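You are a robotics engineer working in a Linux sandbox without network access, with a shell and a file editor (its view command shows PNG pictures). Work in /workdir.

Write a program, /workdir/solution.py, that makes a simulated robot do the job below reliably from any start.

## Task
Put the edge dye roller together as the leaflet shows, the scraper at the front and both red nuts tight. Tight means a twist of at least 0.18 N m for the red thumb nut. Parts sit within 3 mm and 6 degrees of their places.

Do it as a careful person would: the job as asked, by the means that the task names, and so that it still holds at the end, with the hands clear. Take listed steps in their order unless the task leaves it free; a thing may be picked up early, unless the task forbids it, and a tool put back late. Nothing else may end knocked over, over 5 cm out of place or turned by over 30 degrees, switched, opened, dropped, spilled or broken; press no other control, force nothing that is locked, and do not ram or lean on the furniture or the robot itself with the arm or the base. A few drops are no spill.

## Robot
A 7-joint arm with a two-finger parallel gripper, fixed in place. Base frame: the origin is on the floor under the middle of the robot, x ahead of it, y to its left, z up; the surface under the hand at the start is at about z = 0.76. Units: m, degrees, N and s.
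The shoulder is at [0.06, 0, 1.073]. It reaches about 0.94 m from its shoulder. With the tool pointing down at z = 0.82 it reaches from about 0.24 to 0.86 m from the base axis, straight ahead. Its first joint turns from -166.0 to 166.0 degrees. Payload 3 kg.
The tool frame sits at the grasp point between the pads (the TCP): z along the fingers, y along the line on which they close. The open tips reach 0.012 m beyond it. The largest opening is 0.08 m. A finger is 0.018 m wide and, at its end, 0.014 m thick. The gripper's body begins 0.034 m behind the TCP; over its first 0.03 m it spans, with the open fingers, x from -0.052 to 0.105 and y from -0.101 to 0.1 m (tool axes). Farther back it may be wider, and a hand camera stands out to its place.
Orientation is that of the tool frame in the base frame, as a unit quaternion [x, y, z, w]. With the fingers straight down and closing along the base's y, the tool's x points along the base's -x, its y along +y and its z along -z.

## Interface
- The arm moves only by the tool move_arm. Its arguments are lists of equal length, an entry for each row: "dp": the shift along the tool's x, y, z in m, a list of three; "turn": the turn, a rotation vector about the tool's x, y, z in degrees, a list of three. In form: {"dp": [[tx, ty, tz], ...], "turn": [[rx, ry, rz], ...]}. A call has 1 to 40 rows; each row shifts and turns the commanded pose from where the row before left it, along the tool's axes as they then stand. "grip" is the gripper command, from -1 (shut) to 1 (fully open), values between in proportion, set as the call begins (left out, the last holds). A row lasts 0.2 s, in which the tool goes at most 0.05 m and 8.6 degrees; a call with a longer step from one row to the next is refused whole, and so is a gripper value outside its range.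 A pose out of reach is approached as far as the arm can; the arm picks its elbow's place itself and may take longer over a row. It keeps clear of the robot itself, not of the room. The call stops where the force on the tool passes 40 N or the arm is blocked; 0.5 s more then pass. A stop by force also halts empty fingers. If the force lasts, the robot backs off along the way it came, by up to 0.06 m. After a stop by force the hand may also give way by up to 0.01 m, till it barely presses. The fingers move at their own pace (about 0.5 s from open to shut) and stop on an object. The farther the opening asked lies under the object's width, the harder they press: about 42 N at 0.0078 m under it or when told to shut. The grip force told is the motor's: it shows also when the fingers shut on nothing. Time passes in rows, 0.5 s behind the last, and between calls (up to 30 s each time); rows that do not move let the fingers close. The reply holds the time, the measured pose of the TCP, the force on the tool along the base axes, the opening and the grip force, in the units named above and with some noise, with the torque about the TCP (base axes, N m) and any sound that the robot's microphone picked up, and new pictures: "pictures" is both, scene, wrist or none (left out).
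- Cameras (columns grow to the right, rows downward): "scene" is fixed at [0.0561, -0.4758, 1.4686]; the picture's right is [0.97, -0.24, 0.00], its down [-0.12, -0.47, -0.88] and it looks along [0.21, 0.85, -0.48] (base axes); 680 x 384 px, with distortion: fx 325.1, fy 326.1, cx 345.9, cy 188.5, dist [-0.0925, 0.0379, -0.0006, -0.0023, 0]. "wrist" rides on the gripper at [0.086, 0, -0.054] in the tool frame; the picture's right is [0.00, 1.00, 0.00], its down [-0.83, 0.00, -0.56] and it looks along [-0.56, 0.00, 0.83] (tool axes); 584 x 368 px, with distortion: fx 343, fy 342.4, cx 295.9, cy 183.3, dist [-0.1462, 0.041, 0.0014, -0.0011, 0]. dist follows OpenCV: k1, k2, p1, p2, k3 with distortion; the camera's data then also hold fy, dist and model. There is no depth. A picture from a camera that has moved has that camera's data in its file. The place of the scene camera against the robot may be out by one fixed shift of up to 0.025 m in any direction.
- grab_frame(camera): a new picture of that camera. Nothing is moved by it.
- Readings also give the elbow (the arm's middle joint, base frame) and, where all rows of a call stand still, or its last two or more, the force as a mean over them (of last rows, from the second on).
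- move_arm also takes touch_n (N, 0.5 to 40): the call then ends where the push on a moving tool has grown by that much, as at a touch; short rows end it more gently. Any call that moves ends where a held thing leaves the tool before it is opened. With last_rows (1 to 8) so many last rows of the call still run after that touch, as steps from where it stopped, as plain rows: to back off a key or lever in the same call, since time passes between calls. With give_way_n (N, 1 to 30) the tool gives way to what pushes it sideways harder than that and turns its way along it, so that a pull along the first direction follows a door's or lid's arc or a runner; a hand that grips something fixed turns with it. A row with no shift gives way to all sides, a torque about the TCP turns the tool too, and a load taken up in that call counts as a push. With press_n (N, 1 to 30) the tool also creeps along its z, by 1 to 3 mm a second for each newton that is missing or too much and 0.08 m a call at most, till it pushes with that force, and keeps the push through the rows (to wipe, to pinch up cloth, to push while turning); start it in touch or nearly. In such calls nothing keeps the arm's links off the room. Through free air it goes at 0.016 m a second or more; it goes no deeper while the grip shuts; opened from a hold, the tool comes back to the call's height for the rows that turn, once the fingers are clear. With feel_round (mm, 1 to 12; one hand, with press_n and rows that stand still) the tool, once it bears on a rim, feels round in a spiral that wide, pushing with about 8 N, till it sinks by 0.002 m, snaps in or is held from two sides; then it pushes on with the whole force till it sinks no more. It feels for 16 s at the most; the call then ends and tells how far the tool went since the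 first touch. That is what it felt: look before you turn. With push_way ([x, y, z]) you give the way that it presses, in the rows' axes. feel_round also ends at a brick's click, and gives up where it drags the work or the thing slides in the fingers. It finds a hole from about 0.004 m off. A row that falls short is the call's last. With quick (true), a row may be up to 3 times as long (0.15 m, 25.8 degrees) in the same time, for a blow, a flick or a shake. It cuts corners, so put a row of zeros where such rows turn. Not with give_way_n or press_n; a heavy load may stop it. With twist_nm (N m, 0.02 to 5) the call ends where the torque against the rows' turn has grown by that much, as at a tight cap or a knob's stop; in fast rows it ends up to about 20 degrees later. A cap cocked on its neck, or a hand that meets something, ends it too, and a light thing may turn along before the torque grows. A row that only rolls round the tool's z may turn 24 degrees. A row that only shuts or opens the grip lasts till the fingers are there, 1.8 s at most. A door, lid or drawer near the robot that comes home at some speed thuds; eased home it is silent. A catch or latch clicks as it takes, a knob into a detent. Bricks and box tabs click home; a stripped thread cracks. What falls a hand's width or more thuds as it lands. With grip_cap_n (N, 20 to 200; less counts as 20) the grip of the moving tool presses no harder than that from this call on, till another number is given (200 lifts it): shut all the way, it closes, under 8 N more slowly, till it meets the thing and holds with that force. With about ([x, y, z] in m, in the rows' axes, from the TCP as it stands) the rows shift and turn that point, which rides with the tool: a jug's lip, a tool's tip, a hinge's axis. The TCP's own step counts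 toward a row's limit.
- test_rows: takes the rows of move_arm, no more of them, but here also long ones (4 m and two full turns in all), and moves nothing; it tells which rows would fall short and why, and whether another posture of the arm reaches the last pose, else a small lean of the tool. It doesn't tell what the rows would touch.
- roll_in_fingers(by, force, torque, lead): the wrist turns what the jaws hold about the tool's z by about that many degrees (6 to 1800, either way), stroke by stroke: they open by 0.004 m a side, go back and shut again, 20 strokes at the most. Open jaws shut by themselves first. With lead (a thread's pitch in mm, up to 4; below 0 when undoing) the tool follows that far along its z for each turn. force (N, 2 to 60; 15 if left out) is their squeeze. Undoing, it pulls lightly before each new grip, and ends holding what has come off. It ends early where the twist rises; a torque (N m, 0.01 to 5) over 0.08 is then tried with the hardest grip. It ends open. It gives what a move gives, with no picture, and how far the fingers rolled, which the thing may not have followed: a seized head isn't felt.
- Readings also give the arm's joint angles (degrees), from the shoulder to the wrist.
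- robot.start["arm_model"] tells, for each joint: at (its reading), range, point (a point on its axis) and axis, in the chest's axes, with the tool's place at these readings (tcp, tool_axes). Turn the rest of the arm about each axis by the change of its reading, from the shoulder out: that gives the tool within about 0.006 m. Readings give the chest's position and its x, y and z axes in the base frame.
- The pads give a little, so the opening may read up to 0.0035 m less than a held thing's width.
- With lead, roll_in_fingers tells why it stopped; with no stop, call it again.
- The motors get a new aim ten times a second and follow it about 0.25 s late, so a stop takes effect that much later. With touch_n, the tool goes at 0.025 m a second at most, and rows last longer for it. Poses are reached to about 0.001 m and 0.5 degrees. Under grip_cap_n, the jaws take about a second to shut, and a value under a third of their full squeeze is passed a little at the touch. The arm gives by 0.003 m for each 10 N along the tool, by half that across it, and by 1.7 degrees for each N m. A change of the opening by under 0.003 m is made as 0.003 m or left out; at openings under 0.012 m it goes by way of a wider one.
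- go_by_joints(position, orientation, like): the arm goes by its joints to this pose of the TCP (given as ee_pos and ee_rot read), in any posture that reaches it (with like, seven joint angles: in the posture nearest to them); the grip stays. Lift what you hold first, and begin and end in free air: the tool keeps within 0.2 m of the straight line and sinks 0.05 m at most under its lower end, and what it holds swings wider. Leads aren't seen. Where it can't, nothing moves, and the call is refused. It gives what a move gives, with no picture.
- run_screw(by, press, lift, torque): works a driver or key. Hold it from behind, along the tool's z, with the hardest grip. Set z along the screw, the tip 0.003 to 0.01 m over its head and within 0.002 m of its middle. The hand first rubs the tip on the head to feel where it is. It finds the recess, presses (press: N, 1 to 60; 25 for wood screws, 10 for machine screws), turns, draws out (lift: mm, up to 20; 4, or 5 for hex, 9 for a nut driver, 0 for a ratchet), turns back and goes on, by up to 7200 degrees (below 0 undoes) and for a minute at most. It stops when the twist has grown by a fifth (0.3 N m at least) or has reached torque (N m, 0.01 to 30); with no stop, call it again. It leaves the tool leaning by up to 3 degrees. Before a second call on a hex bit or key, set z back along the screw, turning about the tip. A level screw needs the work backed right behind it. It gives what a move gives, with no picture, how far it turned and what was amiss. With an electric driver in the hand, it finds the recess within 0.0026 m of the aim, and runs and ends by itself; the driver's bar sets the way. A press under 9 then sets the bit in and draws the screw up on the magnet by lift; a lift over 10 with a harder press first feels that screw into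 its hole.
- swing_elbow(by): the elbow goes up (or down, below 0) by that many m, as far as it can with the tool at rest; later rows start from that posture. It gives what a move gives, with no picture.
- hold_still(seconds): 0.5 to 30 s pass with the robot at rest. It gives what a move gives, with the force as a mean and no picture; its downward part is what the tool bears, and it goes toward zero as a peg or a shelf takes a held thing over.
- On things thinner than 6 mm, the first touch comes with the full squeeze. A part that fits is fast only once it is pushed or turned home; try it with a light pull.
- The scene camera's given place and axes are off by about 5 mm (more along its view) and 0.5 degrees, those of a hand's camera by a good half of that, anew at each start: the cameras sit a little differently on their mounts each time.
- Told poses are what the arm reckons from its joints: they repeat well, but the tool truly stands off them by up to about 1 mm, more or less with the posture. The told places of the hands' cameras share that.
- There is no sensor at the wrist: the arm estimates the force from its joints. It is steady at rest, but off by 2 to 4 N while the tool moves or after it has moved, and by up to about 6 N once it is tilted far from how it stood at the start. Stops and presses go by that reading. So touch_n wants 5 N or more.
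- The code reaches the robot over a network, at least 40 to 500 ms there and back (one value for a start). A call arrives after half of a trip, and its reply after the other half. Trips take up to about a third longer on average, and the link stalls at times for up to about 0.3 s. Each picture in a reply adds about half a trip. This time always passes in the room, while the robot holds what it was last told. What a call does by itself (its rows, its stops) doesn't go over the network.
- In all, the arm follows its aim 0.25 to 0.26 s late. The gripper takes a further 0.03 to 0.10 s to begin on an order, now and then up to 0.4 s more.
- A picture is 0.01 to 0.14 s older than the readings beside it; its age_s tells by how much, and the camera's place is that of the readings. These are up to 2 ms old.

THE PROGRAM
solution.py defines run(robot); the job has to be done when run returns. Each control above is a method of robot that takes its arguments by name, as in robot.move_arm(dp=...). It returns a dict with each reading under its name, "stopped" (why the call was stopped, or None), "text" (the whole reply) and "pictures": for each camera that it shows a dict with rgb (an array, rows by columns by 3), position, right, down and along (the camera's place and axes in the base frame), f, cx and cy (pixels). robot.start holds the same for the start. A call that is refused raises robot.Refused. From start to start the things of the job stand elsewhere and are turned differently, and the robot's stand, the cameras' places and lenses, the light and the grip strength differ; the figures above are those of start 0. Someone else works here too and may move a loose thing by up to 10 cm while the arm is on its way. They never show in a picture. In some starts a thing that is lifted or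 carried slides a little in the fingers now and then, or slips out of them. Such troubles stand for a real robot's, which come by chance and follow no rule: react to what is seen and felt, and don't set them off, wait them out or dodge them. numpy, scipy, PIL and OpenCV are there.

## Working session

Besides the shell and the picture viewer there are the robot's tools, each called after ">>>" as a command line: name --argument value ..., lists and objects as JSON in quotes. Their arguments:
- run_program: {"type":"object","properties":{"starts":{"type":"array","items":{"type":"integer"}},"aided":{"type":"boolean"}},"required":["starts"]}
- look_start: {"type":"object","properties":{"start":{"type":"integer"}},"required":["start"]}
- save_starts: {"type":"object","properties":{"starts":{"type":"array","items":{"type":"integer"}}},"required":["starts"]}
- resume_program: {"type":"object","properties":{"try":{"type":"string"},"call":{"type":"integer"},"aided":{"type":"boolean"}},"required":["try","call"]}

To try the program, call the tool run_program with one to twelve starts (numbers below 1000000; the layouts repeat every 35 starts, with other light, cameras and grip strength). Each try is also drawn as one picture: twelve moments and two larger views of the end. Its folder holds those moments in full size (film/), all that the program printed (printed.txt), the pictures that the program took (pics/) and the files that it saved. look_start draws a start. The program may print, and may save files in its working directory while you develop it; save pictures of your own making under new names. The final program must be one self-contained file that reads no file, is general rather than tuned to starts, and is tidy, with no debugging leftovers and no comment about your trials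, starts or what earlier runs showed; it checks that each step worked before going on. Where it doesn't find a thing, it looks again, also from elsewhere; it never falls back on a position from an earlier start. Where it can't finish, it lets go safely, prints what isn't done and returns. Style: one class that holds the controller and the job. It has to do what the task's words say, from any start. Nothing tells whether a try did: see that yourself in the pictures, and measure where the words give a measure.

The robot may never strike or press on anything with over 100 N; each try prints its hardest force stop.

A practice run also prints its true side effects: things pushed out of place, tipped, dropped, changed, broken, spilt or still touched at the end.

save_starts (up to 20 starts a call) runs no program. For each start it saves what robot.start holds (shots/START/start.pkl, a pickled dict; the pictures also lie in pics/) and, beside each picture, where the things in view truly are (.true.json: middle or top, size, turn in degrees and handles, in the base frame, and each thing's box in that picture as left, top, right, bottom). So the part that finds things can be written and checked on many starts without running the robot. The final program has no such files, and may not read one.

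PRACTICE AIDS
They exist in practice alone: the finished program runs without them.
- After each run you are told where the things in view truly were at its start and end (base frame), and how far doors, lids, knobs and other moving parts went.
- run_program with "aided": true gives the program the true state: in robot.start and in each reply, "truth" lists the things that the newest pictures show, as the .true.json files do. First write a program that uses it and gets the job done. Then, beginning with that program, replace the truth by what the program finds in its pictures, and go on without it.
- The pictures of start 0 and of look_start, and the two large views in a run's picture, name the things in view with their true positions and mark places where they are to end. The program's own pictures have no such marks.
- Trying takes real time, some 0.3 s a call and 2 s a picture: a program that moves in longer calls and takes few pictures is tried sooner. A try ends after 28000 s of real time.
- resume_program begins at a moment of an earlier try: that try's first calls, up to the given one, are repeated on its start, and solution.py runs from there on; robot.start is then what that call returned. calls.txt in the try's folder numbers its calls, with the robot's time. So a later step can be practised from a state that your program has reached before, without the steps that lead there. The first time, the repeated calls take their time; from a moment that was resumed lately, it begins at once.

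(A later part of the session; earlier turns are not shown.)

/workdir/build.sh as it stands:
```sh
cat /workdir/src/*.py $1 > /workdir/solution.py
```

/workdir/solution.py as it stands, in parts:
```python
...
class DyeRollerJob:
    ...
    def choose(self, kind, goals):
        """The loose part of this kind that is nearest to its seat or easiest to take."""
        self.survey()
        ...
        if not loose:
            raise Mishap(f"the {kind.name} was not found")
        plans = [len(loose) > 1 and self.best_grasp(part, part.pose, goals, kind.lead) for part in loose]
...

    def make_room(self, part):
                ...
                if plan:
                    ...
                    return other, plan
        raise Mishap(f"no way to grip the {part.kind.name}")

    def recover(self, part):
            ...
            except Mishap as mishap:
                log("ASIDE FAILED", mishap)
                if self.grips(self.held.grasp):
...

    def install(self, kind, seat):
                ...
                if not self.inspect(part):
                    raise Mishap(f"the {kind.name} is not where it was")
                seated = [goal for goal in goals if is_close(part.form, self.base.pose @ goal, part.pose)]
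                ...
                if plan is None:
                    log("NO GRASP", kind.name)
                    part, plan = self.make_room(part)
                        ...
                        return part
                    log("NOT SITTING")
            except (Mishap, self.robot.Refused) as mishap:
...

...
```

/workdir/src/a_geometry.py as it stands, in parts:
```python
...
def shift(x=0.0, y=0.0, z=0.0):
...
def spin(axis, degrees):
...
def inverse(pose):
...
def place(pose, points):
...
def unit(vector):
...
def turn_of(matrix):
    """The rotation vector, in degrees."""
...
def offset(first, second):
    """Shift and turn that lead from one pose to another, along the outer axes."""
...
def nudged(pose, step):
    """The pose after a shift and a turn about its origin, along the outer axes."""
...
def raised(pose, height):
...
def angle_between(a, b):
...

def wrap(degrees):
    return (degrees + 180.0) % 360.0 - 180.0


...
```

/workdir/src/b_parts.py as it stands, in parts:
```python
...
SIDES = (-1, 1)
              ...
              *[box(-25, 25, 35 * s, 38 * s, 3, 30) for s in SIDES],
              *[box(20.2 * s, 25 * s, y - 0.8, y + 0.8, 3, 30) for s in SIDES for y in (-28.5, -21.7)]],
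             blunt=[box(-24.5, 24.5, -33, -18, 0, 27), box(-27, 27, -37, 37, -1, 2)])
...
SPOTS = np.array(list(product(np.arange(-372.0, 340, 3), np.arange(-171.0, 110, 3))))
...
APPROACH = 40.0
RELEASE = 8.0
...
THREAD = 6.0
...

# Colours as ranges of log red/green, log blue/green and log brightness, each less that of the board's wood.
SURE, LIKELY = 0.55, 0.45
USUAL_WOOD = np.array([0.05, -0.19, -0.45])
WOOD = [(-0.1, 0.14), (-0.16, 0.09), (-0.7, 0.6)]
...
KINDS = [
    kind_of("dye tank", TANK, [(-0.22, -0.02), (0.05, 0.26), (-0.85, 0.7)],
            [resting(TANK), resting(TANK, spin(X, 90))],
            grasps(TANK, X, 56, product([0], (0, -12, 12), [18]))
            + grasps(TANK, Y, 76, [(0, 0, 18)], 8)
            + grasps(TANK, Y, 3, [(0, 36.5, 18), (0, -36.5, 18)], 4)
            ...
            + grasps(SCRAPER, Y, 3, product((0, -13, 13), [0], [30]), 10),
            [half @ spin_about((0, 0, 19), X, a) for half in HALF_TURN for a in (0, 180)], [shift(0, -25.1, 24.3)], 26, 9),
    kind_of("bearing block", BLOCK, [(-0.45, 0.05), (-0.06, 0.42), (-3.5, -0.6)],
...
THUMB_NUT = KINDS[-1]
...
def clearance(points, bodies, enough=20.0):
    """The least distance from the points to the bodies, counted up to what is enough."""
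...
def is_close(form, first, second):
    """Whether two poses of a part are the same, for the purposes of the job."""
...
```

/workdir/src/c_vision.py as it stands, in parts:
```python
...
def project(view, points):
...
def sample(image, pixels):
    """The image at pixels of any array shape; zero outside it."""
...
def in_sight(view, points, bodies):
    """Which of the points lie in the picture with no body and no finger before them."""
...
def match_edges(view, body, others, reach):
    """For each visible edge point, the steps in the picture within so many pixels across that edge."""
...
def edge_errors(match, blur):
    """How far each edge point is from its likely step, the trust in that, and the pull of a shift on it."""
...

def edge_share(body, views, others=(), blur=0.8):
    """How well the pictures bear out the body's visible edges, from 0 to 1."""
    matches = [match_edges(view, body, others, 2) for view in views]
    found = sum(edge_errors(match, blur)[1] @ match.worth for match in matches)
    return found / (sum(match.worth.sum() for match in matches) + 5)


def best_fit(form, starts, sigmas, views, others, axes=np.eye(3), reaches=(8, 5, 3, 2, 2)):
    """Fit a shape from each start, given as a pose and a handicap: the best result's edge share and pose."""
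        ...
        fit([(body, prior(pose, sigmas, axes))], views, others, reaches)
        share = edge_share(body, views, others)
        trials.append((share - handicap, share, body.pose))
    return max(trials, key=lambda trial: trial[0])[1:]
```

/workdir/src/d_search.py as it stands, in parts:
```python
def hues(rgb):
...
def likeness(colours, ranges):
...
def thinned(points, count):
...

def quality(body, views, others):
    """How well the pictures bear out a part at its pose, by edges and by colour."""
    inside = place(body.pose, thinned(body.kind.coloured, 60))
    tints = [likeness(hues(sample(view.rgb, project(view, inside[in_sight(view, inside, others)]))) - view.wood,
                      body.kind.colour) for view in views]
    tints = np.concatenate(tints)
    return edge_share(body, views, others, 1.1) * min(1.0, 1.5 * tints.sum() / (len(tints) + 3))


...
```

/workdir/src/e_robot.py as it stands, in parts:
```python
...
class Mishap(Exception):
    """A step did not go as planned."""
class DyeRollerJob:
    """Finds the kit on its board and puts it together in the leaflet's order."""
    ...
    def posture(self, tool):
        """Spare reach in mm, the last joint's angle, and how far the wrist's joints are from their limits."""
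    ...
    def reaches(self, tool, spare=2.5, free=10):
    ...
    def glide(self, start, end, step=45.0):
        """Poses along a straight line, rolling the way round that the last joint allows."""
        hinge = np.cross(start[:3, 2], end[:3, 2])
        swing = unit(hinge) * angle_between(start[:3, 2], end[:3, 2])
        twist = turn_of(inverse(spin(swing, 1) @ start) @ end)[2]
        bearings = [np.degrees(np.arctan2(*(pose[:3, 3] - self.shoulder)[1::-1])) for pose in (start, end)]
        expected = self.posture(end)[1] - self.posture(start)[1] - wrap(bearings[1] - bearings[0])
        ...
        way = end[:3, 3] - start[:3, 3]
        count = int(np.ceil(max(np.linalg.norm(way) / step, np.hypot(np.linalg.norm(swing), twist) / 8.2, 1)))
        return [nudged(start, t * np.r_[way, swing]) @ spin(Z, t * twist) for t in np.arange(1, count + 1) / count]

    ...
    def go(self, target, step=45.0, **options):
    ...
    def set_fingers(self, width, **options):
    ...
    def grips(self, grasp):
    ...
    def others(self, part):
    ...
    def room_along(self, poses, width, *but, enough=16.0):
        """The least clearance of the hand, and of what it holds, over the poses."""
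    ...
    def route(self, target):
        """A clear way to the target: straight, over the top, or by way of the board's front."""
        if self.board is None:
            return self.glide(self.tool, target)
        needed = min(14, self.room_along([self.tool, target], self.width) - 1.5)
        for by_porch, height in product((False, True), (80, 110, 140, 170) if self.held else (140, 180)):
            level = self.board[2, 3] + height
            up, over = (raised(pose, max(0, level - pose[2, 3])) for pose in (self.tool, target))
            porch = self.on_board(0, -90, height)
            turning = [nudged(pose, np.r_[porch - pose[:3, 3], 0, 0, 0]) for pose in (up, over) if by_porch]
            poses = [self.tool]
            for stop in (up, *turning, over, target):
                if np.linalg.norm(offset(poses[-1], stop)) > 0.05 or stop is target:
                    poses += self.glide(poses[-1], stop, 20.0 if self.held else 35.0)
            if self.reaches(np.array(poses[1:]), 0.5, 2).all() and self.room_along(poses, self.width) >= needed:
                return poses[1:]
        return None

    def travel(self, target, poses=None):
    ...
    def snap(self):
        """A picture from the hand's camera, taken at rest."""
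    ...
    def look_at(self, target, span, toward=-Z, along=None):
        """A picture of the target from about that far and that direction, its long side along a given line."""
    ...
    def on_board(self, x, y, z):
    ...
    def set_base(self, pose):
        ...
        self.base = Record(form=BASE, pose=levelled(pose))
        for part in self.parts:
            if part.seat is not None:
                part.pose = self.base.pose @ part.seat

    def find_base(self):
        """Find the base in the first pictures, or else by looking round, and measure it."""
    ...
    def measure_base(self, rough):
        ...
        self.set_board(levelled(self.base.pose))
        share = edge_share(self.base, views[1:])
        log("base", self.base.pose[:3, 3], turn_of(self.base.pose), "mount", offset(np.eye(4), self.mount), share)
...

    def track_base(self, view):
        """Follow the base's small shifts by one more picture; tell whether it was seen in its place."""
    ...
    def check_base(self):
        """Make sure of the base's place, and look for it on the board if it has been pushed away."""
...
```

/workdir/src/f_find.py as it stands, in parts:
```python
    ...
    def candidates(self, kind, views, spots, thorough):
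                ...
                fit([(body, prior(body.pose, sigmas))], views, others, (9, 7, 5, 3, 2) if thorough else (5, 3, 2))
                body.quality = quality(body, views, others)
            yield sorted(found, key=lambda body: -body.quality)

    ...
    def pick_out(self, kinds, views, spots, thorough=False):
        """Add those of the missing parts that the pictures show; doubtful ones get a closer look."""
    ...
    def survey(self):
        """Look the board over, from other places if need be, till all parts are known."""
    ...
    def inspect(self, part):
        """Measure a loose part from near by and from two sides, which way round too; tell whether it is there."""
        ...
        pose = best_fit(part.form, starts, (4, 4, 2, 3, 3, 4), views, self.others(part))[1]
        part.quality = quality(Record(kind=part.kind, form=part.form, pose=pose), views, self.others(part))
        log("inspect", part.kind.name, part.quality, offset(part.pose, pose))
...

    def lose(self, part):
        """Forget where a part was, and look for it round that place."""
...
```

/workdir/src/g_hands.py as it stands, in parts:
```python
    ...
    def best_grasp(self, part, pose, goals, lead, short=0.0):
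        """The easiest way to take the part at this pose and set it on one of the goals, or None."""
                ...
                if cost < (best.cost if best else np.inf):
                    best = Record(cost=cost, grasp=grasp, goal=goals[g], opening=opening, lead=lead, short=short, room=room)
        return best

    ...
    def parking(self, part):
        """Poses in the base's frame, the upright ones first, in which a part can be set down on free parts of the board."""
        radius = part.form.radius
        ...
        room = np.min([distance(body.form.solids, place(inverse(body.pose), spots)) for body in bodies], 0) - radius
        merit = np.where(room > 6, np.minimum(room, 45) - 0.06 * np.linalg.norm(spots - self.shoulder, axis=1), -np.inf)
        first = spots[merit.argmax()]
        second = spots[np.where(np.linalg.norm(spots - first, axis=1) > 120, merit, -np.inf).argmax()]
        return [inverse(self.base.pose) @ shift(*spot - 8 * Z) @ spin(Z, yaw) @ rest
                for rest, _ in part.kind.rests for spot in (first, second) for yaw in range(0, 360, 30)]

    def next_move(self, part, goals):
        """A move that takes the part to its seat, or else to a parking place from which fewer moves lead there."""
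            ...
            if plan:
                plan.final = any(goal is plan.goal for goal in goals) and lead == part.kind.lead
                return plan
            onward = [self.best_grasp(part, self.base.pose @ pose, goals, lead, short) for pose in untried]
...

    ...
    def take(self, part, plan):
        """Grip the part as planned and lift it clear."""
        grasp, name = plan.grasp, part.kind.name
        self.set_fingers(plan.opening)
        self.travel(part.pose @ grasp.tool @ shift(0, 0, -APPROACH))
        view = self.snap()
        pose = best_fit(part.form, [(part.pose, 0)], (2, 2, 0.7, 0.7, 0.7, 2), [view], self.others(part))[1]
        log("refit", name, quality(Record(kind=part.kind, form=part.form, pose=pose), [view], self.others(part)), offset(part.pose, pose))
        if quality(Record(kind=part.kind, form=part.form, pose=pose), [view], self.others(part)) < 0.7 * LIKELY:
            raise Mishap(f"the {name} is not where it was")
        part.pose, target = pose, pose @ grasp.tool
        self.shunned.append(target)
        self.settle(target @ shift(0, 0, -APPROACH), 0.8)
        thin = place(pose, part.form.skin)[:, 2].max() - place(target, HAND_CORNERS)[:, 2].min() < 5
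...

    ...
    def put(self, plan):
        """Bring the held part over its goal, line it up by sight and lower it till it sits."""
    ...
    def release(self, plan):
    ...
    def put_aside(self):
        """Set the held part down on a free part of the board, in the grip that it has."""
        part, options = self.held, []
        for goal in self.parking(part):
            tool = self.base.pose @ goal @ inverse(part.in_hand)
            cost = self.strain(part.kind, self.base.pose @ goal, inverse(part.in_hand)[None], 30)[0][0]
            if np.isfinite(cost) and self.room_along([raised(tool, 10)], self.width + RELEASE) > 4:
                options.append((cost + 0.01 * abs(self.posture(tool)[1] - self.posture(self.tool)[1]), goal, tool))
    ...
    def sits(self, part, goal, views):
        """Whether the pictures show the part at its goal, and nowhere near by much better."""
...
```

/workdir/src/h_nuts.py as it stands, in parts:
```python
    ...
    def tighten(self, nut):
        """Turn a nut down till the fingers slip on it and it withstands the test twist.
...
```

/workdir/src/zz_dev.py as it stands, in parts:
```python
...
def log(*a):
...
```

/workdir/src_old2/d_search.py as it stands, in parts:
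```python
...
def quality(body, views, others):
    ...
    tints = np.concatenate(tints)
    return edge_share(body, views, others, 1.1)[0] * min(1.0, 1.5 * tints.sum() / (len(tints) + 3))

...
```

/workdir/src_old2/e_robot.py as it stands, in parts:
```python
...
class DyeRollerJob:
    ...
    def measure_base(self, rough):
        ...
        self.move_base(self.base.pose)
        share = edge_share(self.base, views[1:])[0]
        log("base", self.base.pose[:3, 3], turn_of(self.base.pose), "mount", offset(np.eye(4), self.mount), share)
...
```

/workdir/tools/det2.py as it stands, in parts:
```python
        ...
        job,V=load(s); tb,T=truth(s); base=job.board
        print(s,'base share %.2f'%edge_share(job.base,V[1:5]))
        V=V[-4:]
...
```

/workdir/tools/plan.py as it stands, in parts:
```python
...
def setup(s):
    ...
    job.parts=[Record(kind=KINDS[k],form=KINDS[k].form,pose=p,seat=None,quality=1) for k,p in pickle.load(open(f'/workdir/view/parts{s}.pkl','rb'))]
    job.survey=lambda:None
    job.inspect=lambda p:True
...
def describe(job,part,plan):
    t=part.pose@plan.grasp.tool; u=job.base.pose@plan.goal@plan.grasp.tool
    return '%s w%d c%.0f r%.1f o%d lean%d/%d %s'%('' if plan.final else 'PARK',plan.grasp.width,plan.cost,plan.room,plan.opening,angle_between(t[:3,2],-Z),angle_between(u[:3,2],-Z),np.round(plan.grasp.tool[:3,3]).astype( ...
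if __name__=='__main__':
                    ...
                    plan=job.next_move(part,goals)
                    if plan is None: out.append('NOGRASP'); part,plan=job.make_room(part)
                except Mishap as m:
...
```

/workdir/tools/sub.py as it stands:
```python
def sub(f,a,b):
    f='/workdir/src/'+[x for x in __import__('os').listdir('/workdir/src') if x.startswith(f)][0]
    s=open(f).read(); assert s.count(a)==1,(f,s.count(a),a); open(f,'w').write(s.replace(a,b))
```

```bash
cd /workdir/tools && python - <<'E'
from sub import sub
sub('b_','y - 0.8, y + 0.8, 3, 30) for s in SIDES for y in (-28.5, -21.7)','y - 1, y + 1, 3, 30) for s in SIDES for y in (-28.5, -20.3)')
sub('b_','shift(0, -25.1, 24.3)','shift(0, -24.4, 24.3)')
sub('c_','''def edge_share(body, views, others=(), blur=0.8):
    """How well the pictures bear out the body's visible edges, from 0 to 1."""
    matches = [match_edges(view, body, others, 2) for view in views]
    found = sum(edge_errors(match, blur)[1] @ match.worth for match in matches)
    return found / (sum(match.worth.sum() for match in matches) + 5)
''','''def edge_share(body, views, others=(), blur=0.8):
    """How well the pictures bear out the body's visible edges, from 0 to 1, and how many of these there are."""
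    matches = [match_edges(view, body, others, 2) for view in views]
    count = sum(match.worth.sum() for match in matches) + 5
    return sum(edge_errors(match, blur)[1] @ match.worth for match in matches) / count, count
''')
sub('c_','''        share = edge_share(body, views, others)
        trials.append((share - handicap, share, body.pose))
''','''        share, count = edge_share(body, views, others)
        trials.append(((share - handicap - CHANCE) * count, share, body.pose))
''')
sub('b_','SURE, LIKELY = 0.55, 0.45\n','')
sub('b_','# Colours as ranges','# Shares of an outline that a picture bears out.\nSURE, LIKELY, CHANCE = 0.55, 0.45, 0.3\n\n# Colours as ranges')
sub('d_','edge_share(body, views, others, 1.1) *','edge_share(body, views, others, 1.1)[0] *')
sub('e_','share = edge_share(self.base, views[1:])','share = edge_share(self.base, views[1:])[0]')
sub('e_','''        """A clear way to the target: straight, over the top, or by way of the board's front."""
        if self.board is None:
            return self.glide(self.tool, target)
        needed = min(14, self.room_along([self.tool, target], self.width) - 1.5)
        for by_porch, height in product((False, True), (80, 110, 140, 170) if self.held else (140, 180)):
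            level = self.board[2, 3] + height
            up, over = (raised(pose, max(0, level - pose[2, 3])) for pose in (self.tool, target))
            porch = self.on_board(0, -90, height)
            turning = [nudged(pose, np.r_[porch - pose[:3, 3], 0, 0, 0]) for pose in (up, over) if by_porch]
            poses = [self.tool]
            for stop in (up, *turning, over, target):
                if np.linalg.norm(offset(poses[-1], stop)) > 0.05 or stop is target:
                    poses += self.glide(poses[-1], stop, 20.0 if self.held else 35.0)
            if self.reaches(np.array(poses[1:]), 0.5, 2).all() and self.room_along(poses, self.width) >= needed:
                return poses[1:]
        return None
''','''        """A clear way to the target: over the top, if need be with the hand upright or by way of the board's front."""
        if self.board is None:
            return self.glide(self.tool, target)
        room = self.room_along([target], self.width)
        needed = self.room_along([self.tool], self.width, enough=room) - 2
        free = min(9, self.posture(self.tool)[2], self.posture(target)[2]) - 2
        for detour, height in product(range(3 * (room > 0)), (80, 110, 140, 170, 200) if self.held else (140, 180)):
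            level = self.board[2, 3] + height
            up, over = (raised(pose, max(0, level - pose[2, 3])) for pose in (self.tool, target))
            turning = [nudged(pose, np.r_[(detour - 1) * (self.on_board(0, -90, height) - pose[:3, 3]), swing(pose, -Z)])
                       for pose in (up, over) if detour]
            poses = [self.tool]
            for stop in (up, *turning, over, target):
                if np.linalg.norm(offset(poses[-1], stop)) > 0.05 or stop is target:
                    poses += self.glide(poses[-1], stop, 20.0 if self.held else 35.0)
            if self.reaches(np.array(poses[1:]), 0.5, free).all() and self.room_along(poses, self.width) >= needed:
                return poses[1:]
        return None
''')
sub('e_','''        hinge = np.cross(start[:3, 2], end[:3, 2])
        swing = unit(hinge) * angle_between(start[:3, 2], end[:3, 2])
        twist = turn_of(inverse(spin(swing, 1) @ start) @ end)[2]
''','''        tilt = swing(start, end[:3, 2])
        twist = turn_of(inverse(spin(tilt, 1) @ start) @ end)[2]
''')
sub('e_','np.hypot(np.linalg.norm(swing), twist)','np.hypot(np.linalg.norm(tilt), twist)')
sub('e_','t * np.r_[way, swing]','t * np.r_[way, tilt]')
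sub('a_','''def wrap(degrees):''','''def swing(pose, way):
    """The least turn that points a pose's z axis that way."""
    return unit(np.cross(pose[:3, 2], way)) * angle_between(pose[:3, 2], way)


def wrap(degrees):''')
sub('g_','''        merit = np.where(room > 6, np.minimum(room, 45) - 0.06 * np.linalg.norm(spots - self.shoulder, axis=1), -np.inf)
        first = spots[merit.argmax()]
        second = spots[np.where(np.linalg.norm(spots - first, axis=1) > 120, merit, -np.inf).argmax()]
        return [inverse(self.base.pose) @ shift(*spot - 8 * Z) @ spin(Z, yaw) @ rest
                for rest, _ in part.kind.rests for spot in (first, second) for yaw in range(0, 360, 30)]
''','''        merit = np.minimum(room, 45) - 0.06 * np.linalg.norm(spots - self.shoulder, axis=1)
        first = spots[merit.argmax()]
        second = spots[np.where(np.linalg.norm(spots - first, axis=1) > 120, merit, -np.inf).argmax()]
        poses = [shift(*spot - 8 * Z) @ spin(Z, yaw) @ rest
                 for rest, _ in part.kind.rests for spot in (first, second) for yaw in range(0, 360, 30)]
        return [inverse(self.base.pose) @ pose for pose in poses if clearance(place(pose, part.form.skin), bodies) > 8]
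''')
sub('g_','Poses in the base\'s frame, the upright ones first, in which','Poses in the base\'s frame in which')
sub('g_','''                plan.final = any(goal is plan.goal for goal in goals) and lead == part.kind.lead
''','')
sub('g_','opening=opening, lead=lead, short=short, room=room)','opening=opening,\n                                  lead=lead, short=short, final=lead > 0)')
sub('g_','''        self.set_fingers(plan.opening)
        self.travel(part.pose @ grasp.tool @ shift(0, 0, -APPROACH))
        view = self.snap()
        pose = best_fit(part.form, [(part.pose, 0)], (2, 2, 0.7, 0.7, 0.7, 2), [view], self.others(part))[1]
        log("refit", name, quality(Record(kind=part.kind, form=part.form, pose=pose), [view], self.others(part)), offset(part.pose, pose))
        if quality(Record(kind=part.kind, form=part.form, pose=pose), [view], self.others(part)) < 0.7 * LIKELY:
            raise Mishap(f"the {name} is not where it was")
        part.pose, target = pose, pose @ grasp.tool
        self.shunned.append(target)
''','''        self.shunned.append(part.pose @ grasp.tool)
        self.set_fingers(plan.opening)
        self.travel(part.pose @ grasp.tool @ shift(0, 0, -APPROACH))
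        view = self.snap()
        pose = best_fit(part.form, [(part.pose, 0)], (2, 2, 0.7, 0.7, 0.7, 2), [view], self.others(part))[1]
        log("refit", name, quality(part.kind, pose, [view], self.others(part)), offset(part.pose, pose))
        if quality(part.kind, pose, [view], self.others(part)) < 0.7 * LIKELY:
            raise Mishap(f"the {name} is not where it was")
        part.pose, part.origin, target = pose, pose, pose @ grasp.tool
''')
sub('d_','''def quality(body, views, others):
    """How well the pictures bear out a part at its pose, by edges and by colour."""
    inside = place(body.pose, thinned(body.kind.coloured, 60))
    tints = [likeness(hues(sample(view.rgb, project(view, inside[in_sight(view, inside, others)]))) - view.wood,
                      body.kind.colour) for view in views]
    tints = np.concatenate(tints)
    return edge_share(body, views, others, 1.1)[0] * min(1.0, 1.5 * tints.sum() / (len(tints) + 3))
''','''def quality(kind, pose, views, others):
    """How well the pictures bear out a part at this pose, by edges and by colour."""
    inside = place(pose, thinned(kind.coloured, 60))
    colours = [hues(sample(view.rgb, project(view, inside[in_sight(view, inside, others)]))) - view.wood for view in views]
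    tints = likeness(np.vstack(colours), kind.colour)
    share = edge_share(Record(form=kind.form, pose=pose), views, others, 1.1)[0]
    return share * min(1.0, 1.5 * tints.sum() / (len(tints) + 3))
''')
sub('f_','quality(body, views, others)','quality(kind, body.pose, views, others)')
sub('f_','quality(Record(kind=part.kind, form=part.form, pose=pose), views, self.others(part))','quality(part.kind, pose, views, self.others(part))')
sub('f_','''        for part in self.parts:
            if part.seat is None:
                log("  ", part.kind.name, offset(np.eye(4), inverse(self.board) @ part.pose), round(part.quality, 2))
''','''        log("  ", [(part.kind.name[:5], np.round(offset(np.eye(4), inverse(self.board) @ part.pose)).astype(int).tolist(), round(float(part.quality), 2)) for part in self.parts if part.seat is None])
''')
sub('g_','''        """Set the held part down on a free part of the board, in the grip that it has."""
        part, options = self.held, []
        for goal in self.parking(part):
''','''        """Set the held part down, in the grip that it has, on a free part of the board or where it came from."""
        part, options = self.held, []
        for goal in self.parking(part) + [inverse(self.base.pose) @ part.origin]:
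''')
sub('g_','''self.room_along([raised(tool, 10)], self.width + RELEASE) > 4:''','''self.room_along([raised(tool, 10)], self.width + RELEASE) > 1:''')
E
cat > ../src/z_run.py <<'E'

    # ------------------------------------------------------------ the job

    def choose(self, kind, goals):
        """The loose part of this kind that is nearest to its seat or easiest to take."""
        self.survey(kind)
        loose = [part for part in self.parts if part.kind is kind and part.seat is None]
        if not loose:
            raise Mishap(f"the {kind.name} was not found")
        plans = [len(loose) > 1 and self.best_grasp(part, part.pose, goals, kind.lead) for part in loose]
        ranks = [(np.linalg.norm((part.pose - self.base.pose @ goals[0])[:2, 3]) > 25, plan.cost if plan else np.inf)
                 for part, plan in zip(loose, plans)]
        return loose[ranks.index(min(ranks))]

    def make_room(self, part, goals):
        """A neighbour that keeps the fingers from a part, and the plan that takes it out of the way."""
        points, everything = place(part.pose, part.form.skin), self.parts
        near = [other for other in self.others(part)[1:] if other.seat is None and clearance(points, [other], 90) < 90]
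        near.sort(key=lambda other: clearance(points, [other], 90))
        for count, other in enumerate(near, 1):
            self.parts = [body for body in everything if all(body is not gone for gone in near[:count])]
            helps, self.parts = self.next_move(part, goals), everything
            if helps and self.inspect(other):
                away = [goal for goal in self.parking(other) if goal[2, 2] > 0.9
                        and clearance(points, [Record(form=other.form, pose=self.base.pose @ goal)], 60) >= 60]
                plan = self.best_grasp(other, other.pose, away, 0)
                if plan:
                    return other, plan
        raise Mishap(f"no way to grip the {part.kind.name}")

    def back_off(self):
        """Set down what is still held, open the fingers and draw them back."""
        if self.held and self.grips(self.held.grasp):
            try:
                self.go(raised(self.tool, 20), 6)
                self.put_aside()
                return
            except Mishap as mishap:
                log("ASIDE FAILED", mishap)
                if self.grips(self.held.grasp):
                    self.go(raised(self.tool, self.board[2, 3] - self.tool[2, 3]), 4, touch_n=7)
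        if self.held:
            self.held.pose, self.held = self.tool @ self.held.in_hand, None
        self.set_fingers(max(self.width + RELEASE, 20), grip_cap_n=200)
        self.go(self.tool @ shift(0, 0, -25), 8)

    def seat_of(self, part, goals):
        """The goal at which a part stands, if any; a nut may have gone some way down its thread."""
        for goal in goals:
            height = (inverse(self.base.pose) @ part.pose - goal)[2, 3]
            goal = raised(goal, np.clip(height, -THREAD * (part.kind is THUMB_NUT), 0))
            if is_close(part.form, self.base.pose @ goal, part.pose):
                return goal
        return None

    def move(self, part, plan):
        """Take a part and set it down as planned; on its seat, make sure that it sits."""
        log("plan" if plan.final else "PARK", part.kind.name, plan.cost, plan.opening, offset(np.eye(4), plan.grasp.tool), offset(np.eye(4), plan.goal))
        self.take(part, plan)
        self.put(plan)
        self.release(plan)
        if plan.final:
            view = self.snap()
            if self.track_base(view) and self.sits(part, plan.goal, [view]):
                part.seat = plan.goal
            log("sitting" if part.seat is not None else "NOT SITTING")

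    def install(self, kind, seat):
        """Bring one part of this kind to its seat, and tighten it if it is a nut."""
        goals, self.shunned = [seat @ twin for twin in kind.twins], []
        for _ in range(12):
            part = self.choose(kind, goals)
            try:
                if not self.inspect(part):
                    raise Mishap(f"the {kind.name} is not where it was")
                part.seat = self.seat_of(part, goals)
                if part.seat is None:
                    plan = self.next_move(part, goals)
                    if plan is None:
                        log("NO GRASP", kind.name)
                        part, plan = self.make_room(part, goals)
                    self.move(part, plan)
                if part.seat is not None:
                    if kind is THUMB_NUT:
                        self.tighten(part)
                    return
            except (Mishap, self.robot.Refused) as mishap:
                log("MISHAP", mishap)
                self.back_off()
                self.recover(part)
        raise Mishap(f"the {kind.name} does not get into its place")

    def recover(self, part):
        """Find the base and a part again after a mishap with it."""
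        self.parts, part.seat = self.others(part)[1:], None
        self.check_base()
        if self.inspect(part):
            self.parts.append(part)
        else:
            self.lose(part)

    def misfits(self):
        """Look the finished work over from three sides: the names of the parts that do not sit."""
        views = [self.look_at(place(self.base.pose, 45 * Z), 250, self.board[:3, :3] @ toward)
                 for toward in ((0.6, 0.4, -1), (0, 0.9, -1), (-0.6, 0.4, -1))]
        self.track_base(views[1])
        return [part.kind.name for part in self.parts if not self.sits(part, part.seat, views)]

    def run(self):
        steps = [(kind, seat) for kind in KINDS for seat in kind.seats]
        try:
            self.find_base()
            self.survey(*KINDS)
            while steps:
                self.install(*steps[0])
                steps.pop(0)
            self.tighten(next(part for part in self.parts if part.kind is THUMB_NUT and part.seat[0, 3] < 0))
            misfits = self.misfits()
            print(f"Assembled, but not seen in place: {', '.join(misfits)}." if misfits else "The dye roller is assembled.")
        except (Mishap, self.robot.Refused) as mishap:
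            left = ", ".join(kind.name for kind, _ in steps) or "the last check"
            print(f"Stopped, because {mishap}. Not done: {left}.")
            self.back_off()
            self.go(raised(self.tool, 40))


def run(robot):
    DyeRollerJob(robot).run()
E
python - <<'E'
from sub import sub
sub('f_','''    def survey(self):
        """Look the board over, from other places if need be, till all parts are known."""''','''    def survey(self, *kinds):
        """Look the board over, from other places if need be, till all parts of these kinds are known."""''')
sub('f_','if any(map(self.missing, KINDS)):','if any(map(self.missing, kinds)):')
sub('f_','self.pick_out(KINDS, views, SPOTS, thorough=True)','self.pick_out(kinds, views, SPOTS, thorough=True)')
sub('f_','''        """Forget where a part was, and look for it round that place."""
        self.parts = self.others(part)[1:]
''','''        """Look for a lost part round the place where it was last."""
''')
sub('f_','def lose(self, part):','def seek(self, part):')
sub('z_','self.lose(part)','self.seek(part)')
sub('h_','''        f0, t0 = self.force, self.reply["torque"][2]
''','')
sub('h_','self.reply["grip_force"], f0, self.force, t0, self.reply["torque"][2])','self.reply["grip_force"], self.force, self.reply["torque"][2])')
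E
sed -i 's/job.survey=lambda:None/job.survey=lambda *a:None/; s/job.make_room(part)/job.make_room(part,goals)/; s/plan.cost,plan.room,/plan.cost,0,/' plan.py; sed -i 's/edge_share(job.base,V\[1:5\])/edge_share(job.base,V[1:5])[0]/' det2.py
export OMP_NUM_THREADS=1 OPENBLAS_NUM_THREADS=1; python plan.py 3 5; cd ..; sh build.sh
```

```text
3 dye  w56 c17 r0.0 o74 lean0/0 [0, 0, 32] | scra w48 c13 r0.0 o66 lean3/5 [0, 1, 36] | bear w60 c9 r0.0 o78 lean5/5 [2, 0, 34] | bearPARK w44 c34 r0.0 o62 lean0/0 [-13, 0, 22] 16s | bear w60 c34 r0.0 o78 lean53/36 [-8, 0, 41] | roll w16 c14 r0.0 o34 lean0/0 [0, 0, 20] | fenc w60 c14 r0.0 o72 lean0/0 [14, 0, 15] | thum w27 c9 r0.0 o45 lean1/0 [0, 0, 18] | stroke 0 180 | thum w27 c9 r0.0 o45 lean7/6 [0, 0, 19] | stroke 0 180
5 dye  w56 c15 r0.0 o74 lean18/17 [0, -3, 28] | scra w48 c13 r0.0 o66 lean2/5 [0, 1, 36] | bear w60 c8 r0.0 o78 lean5/5 [-2, 0, 34] | bear w60 c9 r0.0 o78 lean6/5 [2, 0, 34] | roll w16 c14 r0.0 o34 lean0/0 [0, 0, 20] | fencPARK w11 c32 r0.0 o29 lean30/29 [18, -21, 22] 6s | fenc w60 c16 r0.0 o78 lean11/11 [15, 0, 15] | thum w27 c9 r0.0 o45 lean0/0 [0, 0, 18] | stroke 0 180 | thum w27 c30 r0.0 o45 lean42/42 [-5, -3, 25] | stroke 3 54
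```

>>> run_program --starts '[3,8,2,5]' --aided true

```text
start 3: the program ran to its end; ended at 922 s after 305 calls; force stops 0; side effects: none; picture: runs/023_start3/film.png
truly, at the start (base frame, m): dye tank middle [0.528, 0.212, 0.784], turned -169.0 degrees; orange scraper middle [0.358, 0.415, 0.788], turned -45.0 degrees; bearing block middle [0.49, 0.422, 0.791], turned -93.0 degrees; bearing block middle [0.369, 0.543, 0.767], turned 129.0 degrees; brass roller middle [0.666, 0.115, 0.794], turned -45.0 degrees; fence plate middle [0.74, 0.189, 0.777], turned -45.0 degrees; red thumb nut middle [0.737, 0.044, 0.781], turned -45.0 degrees; red thumb nut middle [0.811, 0.111, 0.781], turned -45.0 degrees; dye roller base middle [0.606, 0.295, 0.81], turned -45.0 degrees; dye roller board middle [0.585, 0.274, 0.778], turned -45.0 degrees
truly, at the end (base frame, m): dye tank middle [0.594, 0.293, 0.804], turned -36.0 degrees; orange scraper middle [0.579, 0.273, 0.812], turned -36.0 degrees; bearing block middle [0.56, 0.317, 0.811], turned -36.0 degrees; bearing block middle [0.369, 0.543, 0.767], turned 129.0 degrees; brass roller middle [0.666, 0.115, 0.794], turned -45.0 degrees; fence plate middle [0.74, 0.189, 0.777], turned -45.0 degrees; red thumb nut middle [0.737, 0.044, 0.781], turned -45.0 degrees; red thumb nut middle [0.811, 0.111, 0.781], turned -45.0 degrees; suede shoulder bag middle [0.63, 0.719, 0.788]; dye roller base middle [0.594, 0.292, 0.81], turned -36.0 degrees; dye roller board middle [0.585, 0.274, 0.778], turned -45.0 degrees; blue pounding board middle [0.735, 0.714, 0.765], turned -42.0 degrees
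[c45 p18] MISHAP the dye tank slipped out of the fingers
[c123 p45] NOT SITTING
[c136 p48] MISHAP the bearing block slipped out of the fingers
[c144 p51] BASE SOUGHT 0.44 [-7.97 -6.38  0.72  0.03  0.07  8.76]
[c162 p60] NO GRASP bearing block
[c162 p60] MISHAP no way to grip the bearing block
[c174 p65] NO GRASP bearing block
[c174 p65] MISHAP no way to grip the bearing block
[c186 p70] NO GRASP bearing block
[c186 p70] MISHAP no way to grip the bearing block
[c198 p75] NO GRASP bearing block
[c198 p75] MISHAP no way to grip the bearing block
[c210 p80] NO GRASP bearing block
[c210 p80] MISHAP no way to grip the bearing block
[c222 p85] NO GRASP bearing block
[c222 p85] MISHAP no way to grip the bearing block
[c234 p90] NO GRASP bearing block
[c234 p90] MISHAP no way to grip the bearing block
[c246 p95] NO GRASP bearing block
[c246 p95] MISHAP no way to grip the bearing block
[c258 p100] NO GRASP bearing block
[c258 p100] MISHAP no way to grip the bearing block
[c270 p105] NO GRASP bearing block
[c270 p105] MISHAP no way to grip the bearing block
[c282 p110] NO GRASP bearing block
[c282 p110] MISHAP no way to grip the bearing block
[c294 p115] NO GRASP bearing block
[c294 p115] MISHAP no way to grip the bearing block
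Stopped, because the bearing block does not get into its place. Not done: bearing block, roller, fence plate, thumb nut, thumb nut.

start 8: the program ran to its end; ended at 1298 s after 529 calls; force stops 0; side effects: none; picture: runs/023_start8/film.png
truly, at the start (base frame, m): dye tank middle [0.443, 0.506, 0.784], turned -65.0 degrees; orange scraper middle [0.358, 0.557, 0.788], turned -45.0 degrees; bearing block middle [0.467, 0.403, 0.791], turned -77.0 degrees; bearing block middle [0.539, 0.552, 0.791], turned 36.0 degrees; brass roller middle [0.666, 0.256, 0.794], turned -45.0 degrees; fence plate middle [0.718, 0.355, 0.777], turned 42.0 degrees; red thumb nut middle [0.737, 0.186, 0.781], turned -45.0 degrees; red thumb nut middle [0.81, 0.232, 0.781], turned -28.0 degrees
truly, at the end (base frame, m): dye tank middle [0.607, 0.439, 0.804], turned -46.0 degrees; bearing block middle [0.577, 0.469, 0.811], turned -46.0 degrees; bearing block middle [0.636, 0.41, 0.811], turned 134.0 degrees; brass roller middle [0.607, 0.439, 0.825], turned -45.0 degrees; fence plate middle [0.607, 0.44, 0.841], turned -46.0 degrees; red thumb nut middle [0.591, 0.483, 0.849], turned -52.0 degrees; red thumb nut middle [0.736, 0.346, 0.781], turned -55.0 degrees; dye roller base middle [0.606, 0.439, 0.81], turned -45.0 degrees; dye roller board middle [0.585, 0.417, 0.778], turned -45.0 degrees; cobbler's hammer middle [0.918, 0.478, 0.774], turned -84.0 degrees; leather offcut middle [1.103, 0.494, 0.761], its own corners [[1.105, 0.548, 0.761], [1.079, 0.446, 0.761], [1.101, 0.441, 0.761], [1.126, 0.542, 0.761]], 100% lying open; dye roller leaflet middle [1.011, 0.036, 0.893], turned -37.0 degrees
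[c103 p36] NOT SITTING
[c376 p100] MISHAP the thumb nut slipped out of the fingers
[c398 p110] NO GRASP thumb nut
[c398 p110] MISHAP no way to grip the thumb nut
[c410 p115] NO GRASP thumb nut
[c410 p115] MISHAP no way to grip the thumb nut
[c422 p120] NO GRASP thumb nut
[c422 p120] MISHAP no way to grip the thumb nut
[c434 p125] NO GRASP thumb nut
[c434 p125] MISHAP no way to grip the thumb nut
[c446 p130] NO GRASP thumb nut
[c446 p130] MISHAP no way to grip the thumb nut
[c458 p135] NO GRASP thumb nut
[c458 p135] MISHAP no way to grip the thumb nut
[c470 p140] NO GRASP thumb nut
[c470 p140] MISHAP no way to grip the thumb nut
[c482 p145] NO GRASP thumb nut
[c482 p145] MISHAP no way to grip the thumb nut
[c494 p150] NO GRASP thumb nut
[c494 p150] MISHAP no way to grip the thumb nut
[c506 p155] NO GRASP thumb nut
[c506 p155] MISHAP no way to grip the thumb nut
[c518 p160] NO GRASP thumb nut
[c518 p160] MISHAP no way to grip the thumb nut
Stopped, because the thumb nut does not get into its place. Not done: thumb nut.

start 2: the program ran to its end; ended at 1165 s after 522 calls; force stops 0; side effects: none; picture: runs/023_start2/film.png
truly, at the start (base frame, m): dye tank middle [0.438, 0.263, 0.783], turned 42.0 degrees; orange scraper middle [0.288, 0.486, 0.788], turned -45.0 degrees; bearing block middle [0.305, 0.566, 0.791], turned -28.0 degrees; bearing block middle [0.334, 0.442, 0.791], turned 124.0 degrees; brass roller middle [0.595, 0.186, 0.794], turned -45.0 degrees; fence plate middle [0.67, 0.26, 0.777], turned -45.0 degrees; red thumb nut middle [0.671, 0.135, 0.781], turned -43.0 degrees; red thumb nut middle [0.74, 0.182, 0.781], turned -45.0 degrees; dye roller base middle [0.535, 0.366, 0.81], turned -45.0 degrees; dye roller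 board middle [0.514, 0.345, 0.778], turned -45.0 degrees
truly, at the end (base frame, m): dye tank middle [0.535, 0.369, 0.804], turned -45.0 degrees; orange scraper middle [0.518, 0.352, 0.812], turned -45.0 degrees; bearing block middle [0.506, 0.398, 0.811], turned -46.0 degrees; bearing block middle [0.565, 0.339, 0.811], turned 135.0 degrees; brass roller middle [0.536, 0.369, 0.825], turned -45.0 degrees; fence plate middle [0.535, 0.368, 0.841], turned -45.0 degrees; red thumb nut middle [0.52, 0.412, 0.849], turned -65.0 degrees; red thumb nut middle [0.579, 0.353, 0.849], turned -67.0 degrees; dye roller base middle [0.535, 0.368, 0.81], turned -45.0 degrees; dye roller board middle [0.514, 0.347, 0.778], turned -45.0 degrees; cobbler's hammer middle [0.847, 0.408, 0.774], turned -84.0 degrees
The dye roller is assembled.

start 5: the program ran to its end; ended at 188 s after 78 calls; force stops 0; side effects: none; picture: runs/023_start5/film.png
truly, at the start (base frame, m): dye tank middle [0.857, 0.03, 0.784], turned -90.0 degrees; orange scraper middle [0.747, 0.14, 0.788], turned -90.0 degrees; bearing block middle [0.705, -0.028, 0.791], turned -177.0 degrees; bearing block middle [0.804, 0.097, 0.791], turned -66.0 degrees; brass roller middle [0.752, -0.29, 0.794], turned -90.0 degrees; fence plate middle [0.867, -0.303, 0.777], turned -170.0 degrees; red thumb nut middle [0.752, -0.39, 0.781], turned -90.0 degrees; red thumb nut middle [0.852, -0.395, 0.781], turned -90.0 degrees
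truly, at the end (base frame, m): dye tank middle [0.835, -0.119, 0.804], turned -90.0 degrees; orange scraper middle [0.811, -0.12, 0.812], turned -89.0 degrees; bearing block middle [0.705, -0.028, 0.791], turned -177.0 degrees; bearing block middle [0.804, 0.097, 0.791], turned -66.0 degrees; brass roller middle [0.752, -0.29, 0.794], turned -90.0 degrees; fence plate middle [0.867, -0.303, 0.777], turned -170.0 degrees; red thumb nut middle [0.752, -0.39, 0.781], turned -90.0 degrees; red thumb nut middle [0.852, -0.395, 0.781], turned -90.0 degrees; dye roller base middle [0.836, -0.12, 0.81], turned -90.0 degrees; dye roller board middle [0.807, -0.12, 0.778], turned -90.0 degrees; cobbler's hammer middle [1.087, -0.311, 0.774], turned -129.0 degrees
[c73 p27] MISHAP no place to look from
Stopped, because no place to look from. Not done: bearing block, bearing block, roller, fence plate, thumb nut, thumb nut.
```

```bash
cd /workdir && awk -F'[c ]' '$2>=36 && $2<=176' runs/023_start3/log.txt | cut -c1-230
```

```text
[c37 p18] refit dye tank 0.71 [0.05 0.29 0.25 0.22 0.1  0.11]
[c43 p18] gripped 55.2 32.6 [ 0.2 -0.1 -0.1] [ 0.48 -0.3   0.3   0.15  0.1  -0.08]
[c45 p18]    stopped: stopped in row 24: the held thing left the tool; the commanded pose is now the measured one [ 1.4 -2.   1.8]
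[c45 p18] MISHAP the dye tank slipped out of the fingers
[c49 p19]   base 0.48 [ 0.52  0.24 -0.74 -0.02 -0.02  0.  ]
[c53 p21] inspect dye tank 0.39 [ -1.26   0.29  25.63 124.82 124.21  -5.61]
[c59 p24]    [('beari', [-172, 8, -1, 0, 0, 132], 0.7), ('rolle', [170, -85, 24, 0, 0, 0], 0.56), ('fence', [170, 20, 0, 0, 0, 0], 0.7), ('thumb', [275, 15, 0, 0, -1, 7], 0.68), ('thumb', [270, -85, 0, 0, -1, -6], 0.67), ('scrap',
[c59 p24]    [('beari', [-172, 8, -1, 0, 0, 132], 0.7), ('rolle', [170, -85, 24, 0, 0, 0], 0.56), ('fence', [170, 20, 0, 0, 0, 0], 0.7), ('thumb', [275, 15, 0, 0, -1, 7], 0.68), ('thumb', [270, -85, 0, 0, -1, -6], 0.67), ('scrap',
[c63 p26] inspect dye tank 0.68 [   0.35   -0.    -31.75  126.32 -126.89    0.97]
[c67 p28] inspect scraper 0.59 [-0.31  0.15 -0.25 -0.04  0.35 -0.05]
[c67 p28] plan scraper 14.26 66 [  0.     0.63  35.97 124.19 124.19  -6.51] [  0.  -24.4  24.3   0.    0.    0. ]
[c70 p29] refit scraper 0.49 [-2.53 -1.99  0.32 -1.5   1.74  0.4 ]
[c76 p29] gripped 47.2 33.2 [ 0.9  0.9 -0.2] [ 0.34  0.05 -0.1  -0.1   0.12  0.07]
[c79 p30] sight scraper 0.67 [-0.03 -0.2   0.16  0.32 -1.23 -0.02]
[c79 p30]   base 0.46 [-0.63 -0.12  0.24  0.03 -0.1  -0.03]
[c79 p30]   off [ 0.88  0.74 48.7  -0.69  0.7  -0.04]
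[c82 p31] sight scraper 0.67 [-0.   -0.   -0.05  0.06 -0.21  0.08]
[c82 p31]   base 0.46 [ 0.   -0.09  0.09  0.01 -0.12  0.01]
[c82 p31]   off [ 0.02  0.31 41.05  0.17  0.15 -0.13]
[c84 p32] sight scraper 0.66 [ 0.03 -0.    0.08  0.06  0.2   0.04]
[c84 p32]   base 0.46 [-0.11  0.03  0.13 -0.02 -0.07  0.03]
[c84 p32]   off [-0.39 -0.24 34.86  0.34  0.05 -0.2 ]
[c86 p33] sight scraper 0.65 [ 0.03 -0.01 -0.02  0.1  -0.08  0.09]
[c86 p33]   base 0.46 [-0.05 -0.23 -0.2  -0.   -0.07 -0.01]
[c86 p33]   off [ 0.45 -0.04 29.22 -0.37  0.12  0.26]
[c88 p34] sight scraper 0.61 [ 0.42 -0.14 -0.39  0.01 -0.32 -0.13]
[c88 p34]   base 0.46 [-0.08  0.03  0.    0.04 -0.11 -0.01]
[c88 p34]   off [ 0.65  0.3  12.38 -0.22  0.1  -0.11]
[c89 p34]   lowered [ 0.31  0.24  2.09  0.44  0.01 -0.02] [-0.1 -0.1  7.9]
[c92 p35]   base 0.46 [ 0.08  0.13  0.2   0.   -0.07  0.01]
[c92 p35] sits scraper 0.64 0.64 [-0.56  0.34 -0.14 -0.98  0.47  0.26] [-0.8   0.2  -0.37 -1.03  0.56  0.37]
[c92 p35] sitting
[c96 p37] inspect bearing block 0.72 [-0.17  0.21  0.34  0.04  0.16  0.37]
[c96 p37] plan bearing block 8.59 78 [   1.88    0.     33.9    -0.   -174.     -0.  ] [-42.   0.  20.   0.   0. 180.]
[c99 p38] refit bearing block 0.73 [ 0.16  0.38 -0.57 -0.12 -0.03  0.02]
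[c106 p38] gripped 59.8 32.3 [0.  0.4 0.3] [-0.29 -0.49 -0.55  0.16  0.01  0.22]
[c109 p39] sight bearing block 0.67 [ 0.21  0.11 -0.55 -0.07 -0.39 -0.11]
[c109 p39]   base 0.42 [-2.09  2.5   0.22 -0.07  0.06 -0.11]
[c109 p39]   off [ 3.01 -2.07 85.23  0.16  0.34 -0.15]
[c111 p40] sight bearing block 0.67 [ 0.01 -0.02 -0.01  0.01 -0.03  0.  ]
[c111 p40]   base 0.43 [ 0.1   0.13 -0.23 -0.08  0.09 -0.22]
[c111 p40]   off [ 0.14  0.25 77.42 -0.09 -0.06  0.55]
[c113 p41] sight bearing block 0.66 [-0.    0.    0.04 -0.03  0.04 -0.06]
[c113 p41]   base 0.49 [-0.04 -0.16 -0.15 -0.06  0.06  0.14]
[c113 p41]   off [ 0.28 -0.59 71.38 -0.11 -0.05 -0.02]
[c115 p42] sight bearing block 0.66 [ 0.05 -0.01 -0.03  0.05 -0.01  0.16]
[c115 p42]   base 0.45 [ 0.16 -0.17  0.06 -0.06  0.06 -0.05]
[c115 p42]   off [-0.6   0.33 65.28 -0.05 -0.08 -0.12]
[c117 p43] sight bearing block 0.66 [ 0.01 -0.03  0.04  0.01  0.08 -0.04]
[c117 p43]   base 0.51 [-0.27  0.53 -0.07 -0.04  0.03  0.21]
[c117 p43]   off [ 1.46 -1.01 48.16 -0.12 -0.27 -0.43]
[c118 p43]    stopped: stopped in row 6: the force on the tool changed by as much as was asked; the commanded pose now lies on the ro [ 0.5 -0.8 -0.7]
[c118 p43]   lowered [ 1.31 -1.02 43.25 -0.01 -0.31 -0.42] [ 0.5 -0.8 -0.7]
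[c120 p44] sight bearing block 0.56 [ 0.19 -0.03 -0.06  0.05  0.08  0.16]
[c120 p44]   base 0.41 [-0.9   1.4   0.36 -0.02  0.01 -0.02]
[c120 p44]   off [ 2.09 -3.34 -0.63  0.25  0.39  0.51]
[c120 p44]   lowered [ 2.3  -3.5  -0.62  0.25  0.39  0.51] [ 1.8 -1.3  8. ]
[c123 p45]   base 0.47 [-0.47 -0.24 -0.59 -0.02 -0.02  0.08]
[c123 p45] sits bearing block 0.13 0.66 [ 0.01 -0.36 -0.19  0.58 -0.1  -0.02] [ 2.32 -2.75 -0.65  0.61  0.05  0.28]
[c123 p45] NOT SITTING
[c127 p47] inspect bearing block 0.62 [ 0.85 -1.29  1.48 -0.83 -0.16  0.39]
[c127 p47] plan bearing block 14.22 78 [   2.91    0.     43.69 -179.01   -0.     18.82] [-42.   0.  20.   0.   0. 180.]
[c130 p48] refit bearing block 0.62 [ 0.43 -0.46 -0.75  0.   -0.2   0.08]
[c135 p48] gripped 59.6 32.9 [1.4 0.3 0.9] [-0.04  0.37 -0.34 -0.22 -0.04 -0.38]
[c136 p48]    stopped: stopped in row 5: the held thing left the tool; the commanded pose is now the measured one [0.4 7.9 0.1]
[c136 p48] MISHAP the bearing block slipped out of the fingers
[c140 p49]   base 0.22 [-4.87 -0.21 -0.41 -0.   -0.02  0.97]
[c144 p51] BASE SOUGHT 0.44 [-7.97 -6.38  0.72  0.03  0.07  8.76]
[c148 p53] inspect bearing block 0.12 [-0.39  1.79 -1.43  0.89  0.89  7.25]
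[c154 p56]    [('rolle', [170, -85, 24, 0, 0, 0], 0.56), ('fence', [170, 20, 0, 0, 0, 0], 0.7), ('thumb', [275, 15, 0, 0, -1, 7], 0.68), ('thumb', [270, -85, 0, 0, -1, -6], 0.67), ('beari', [-322, 4, -2, -122, 11, 122], 0.56)]
[c154 p56]    [('rolle', [170, -85, 24, 0, 0, 0], 0.56), ('fence', [170, 20, 0, 0, 0, 0], 0.7), ('thumb', [275, 15, 0, 0, -1, 7], 0.68), ('thumb', [270, -85, 0, 0, -1, -6], 0.67), ('beari', [-322, 4, -2, -122, 11, 122], 0.56), ('b
[c158 p58] inspect bearing block 0.59 [ 0.12 -0.29  1.08 -0.31  0.13 -0.03]
[c162 p60] inspect bearing block 0.56 [ 0.24 -0.04 -0.68  0.37  0.02  0.02]
[c162 p60] NO GRASP bearing block
[c162 p60] MISHAP no way to grip the bearing block
[c166 p61]   base 0.55 [-0.04  0.29 -0.49 -0.    0.03  0.01]
[c170 p63] inspect bearing block 0.56 [-0.02  0.23  0.53 -0.31  0.04 -0.03]
[c174 p65] inspect bearing block 0.56 [-0.19  0.09 -0.15  0.1  -0.17 -0.06]
[c174 p65] NO GRASP bearing block
[c174 p65] MISHAP no way to grip the bearing block
```

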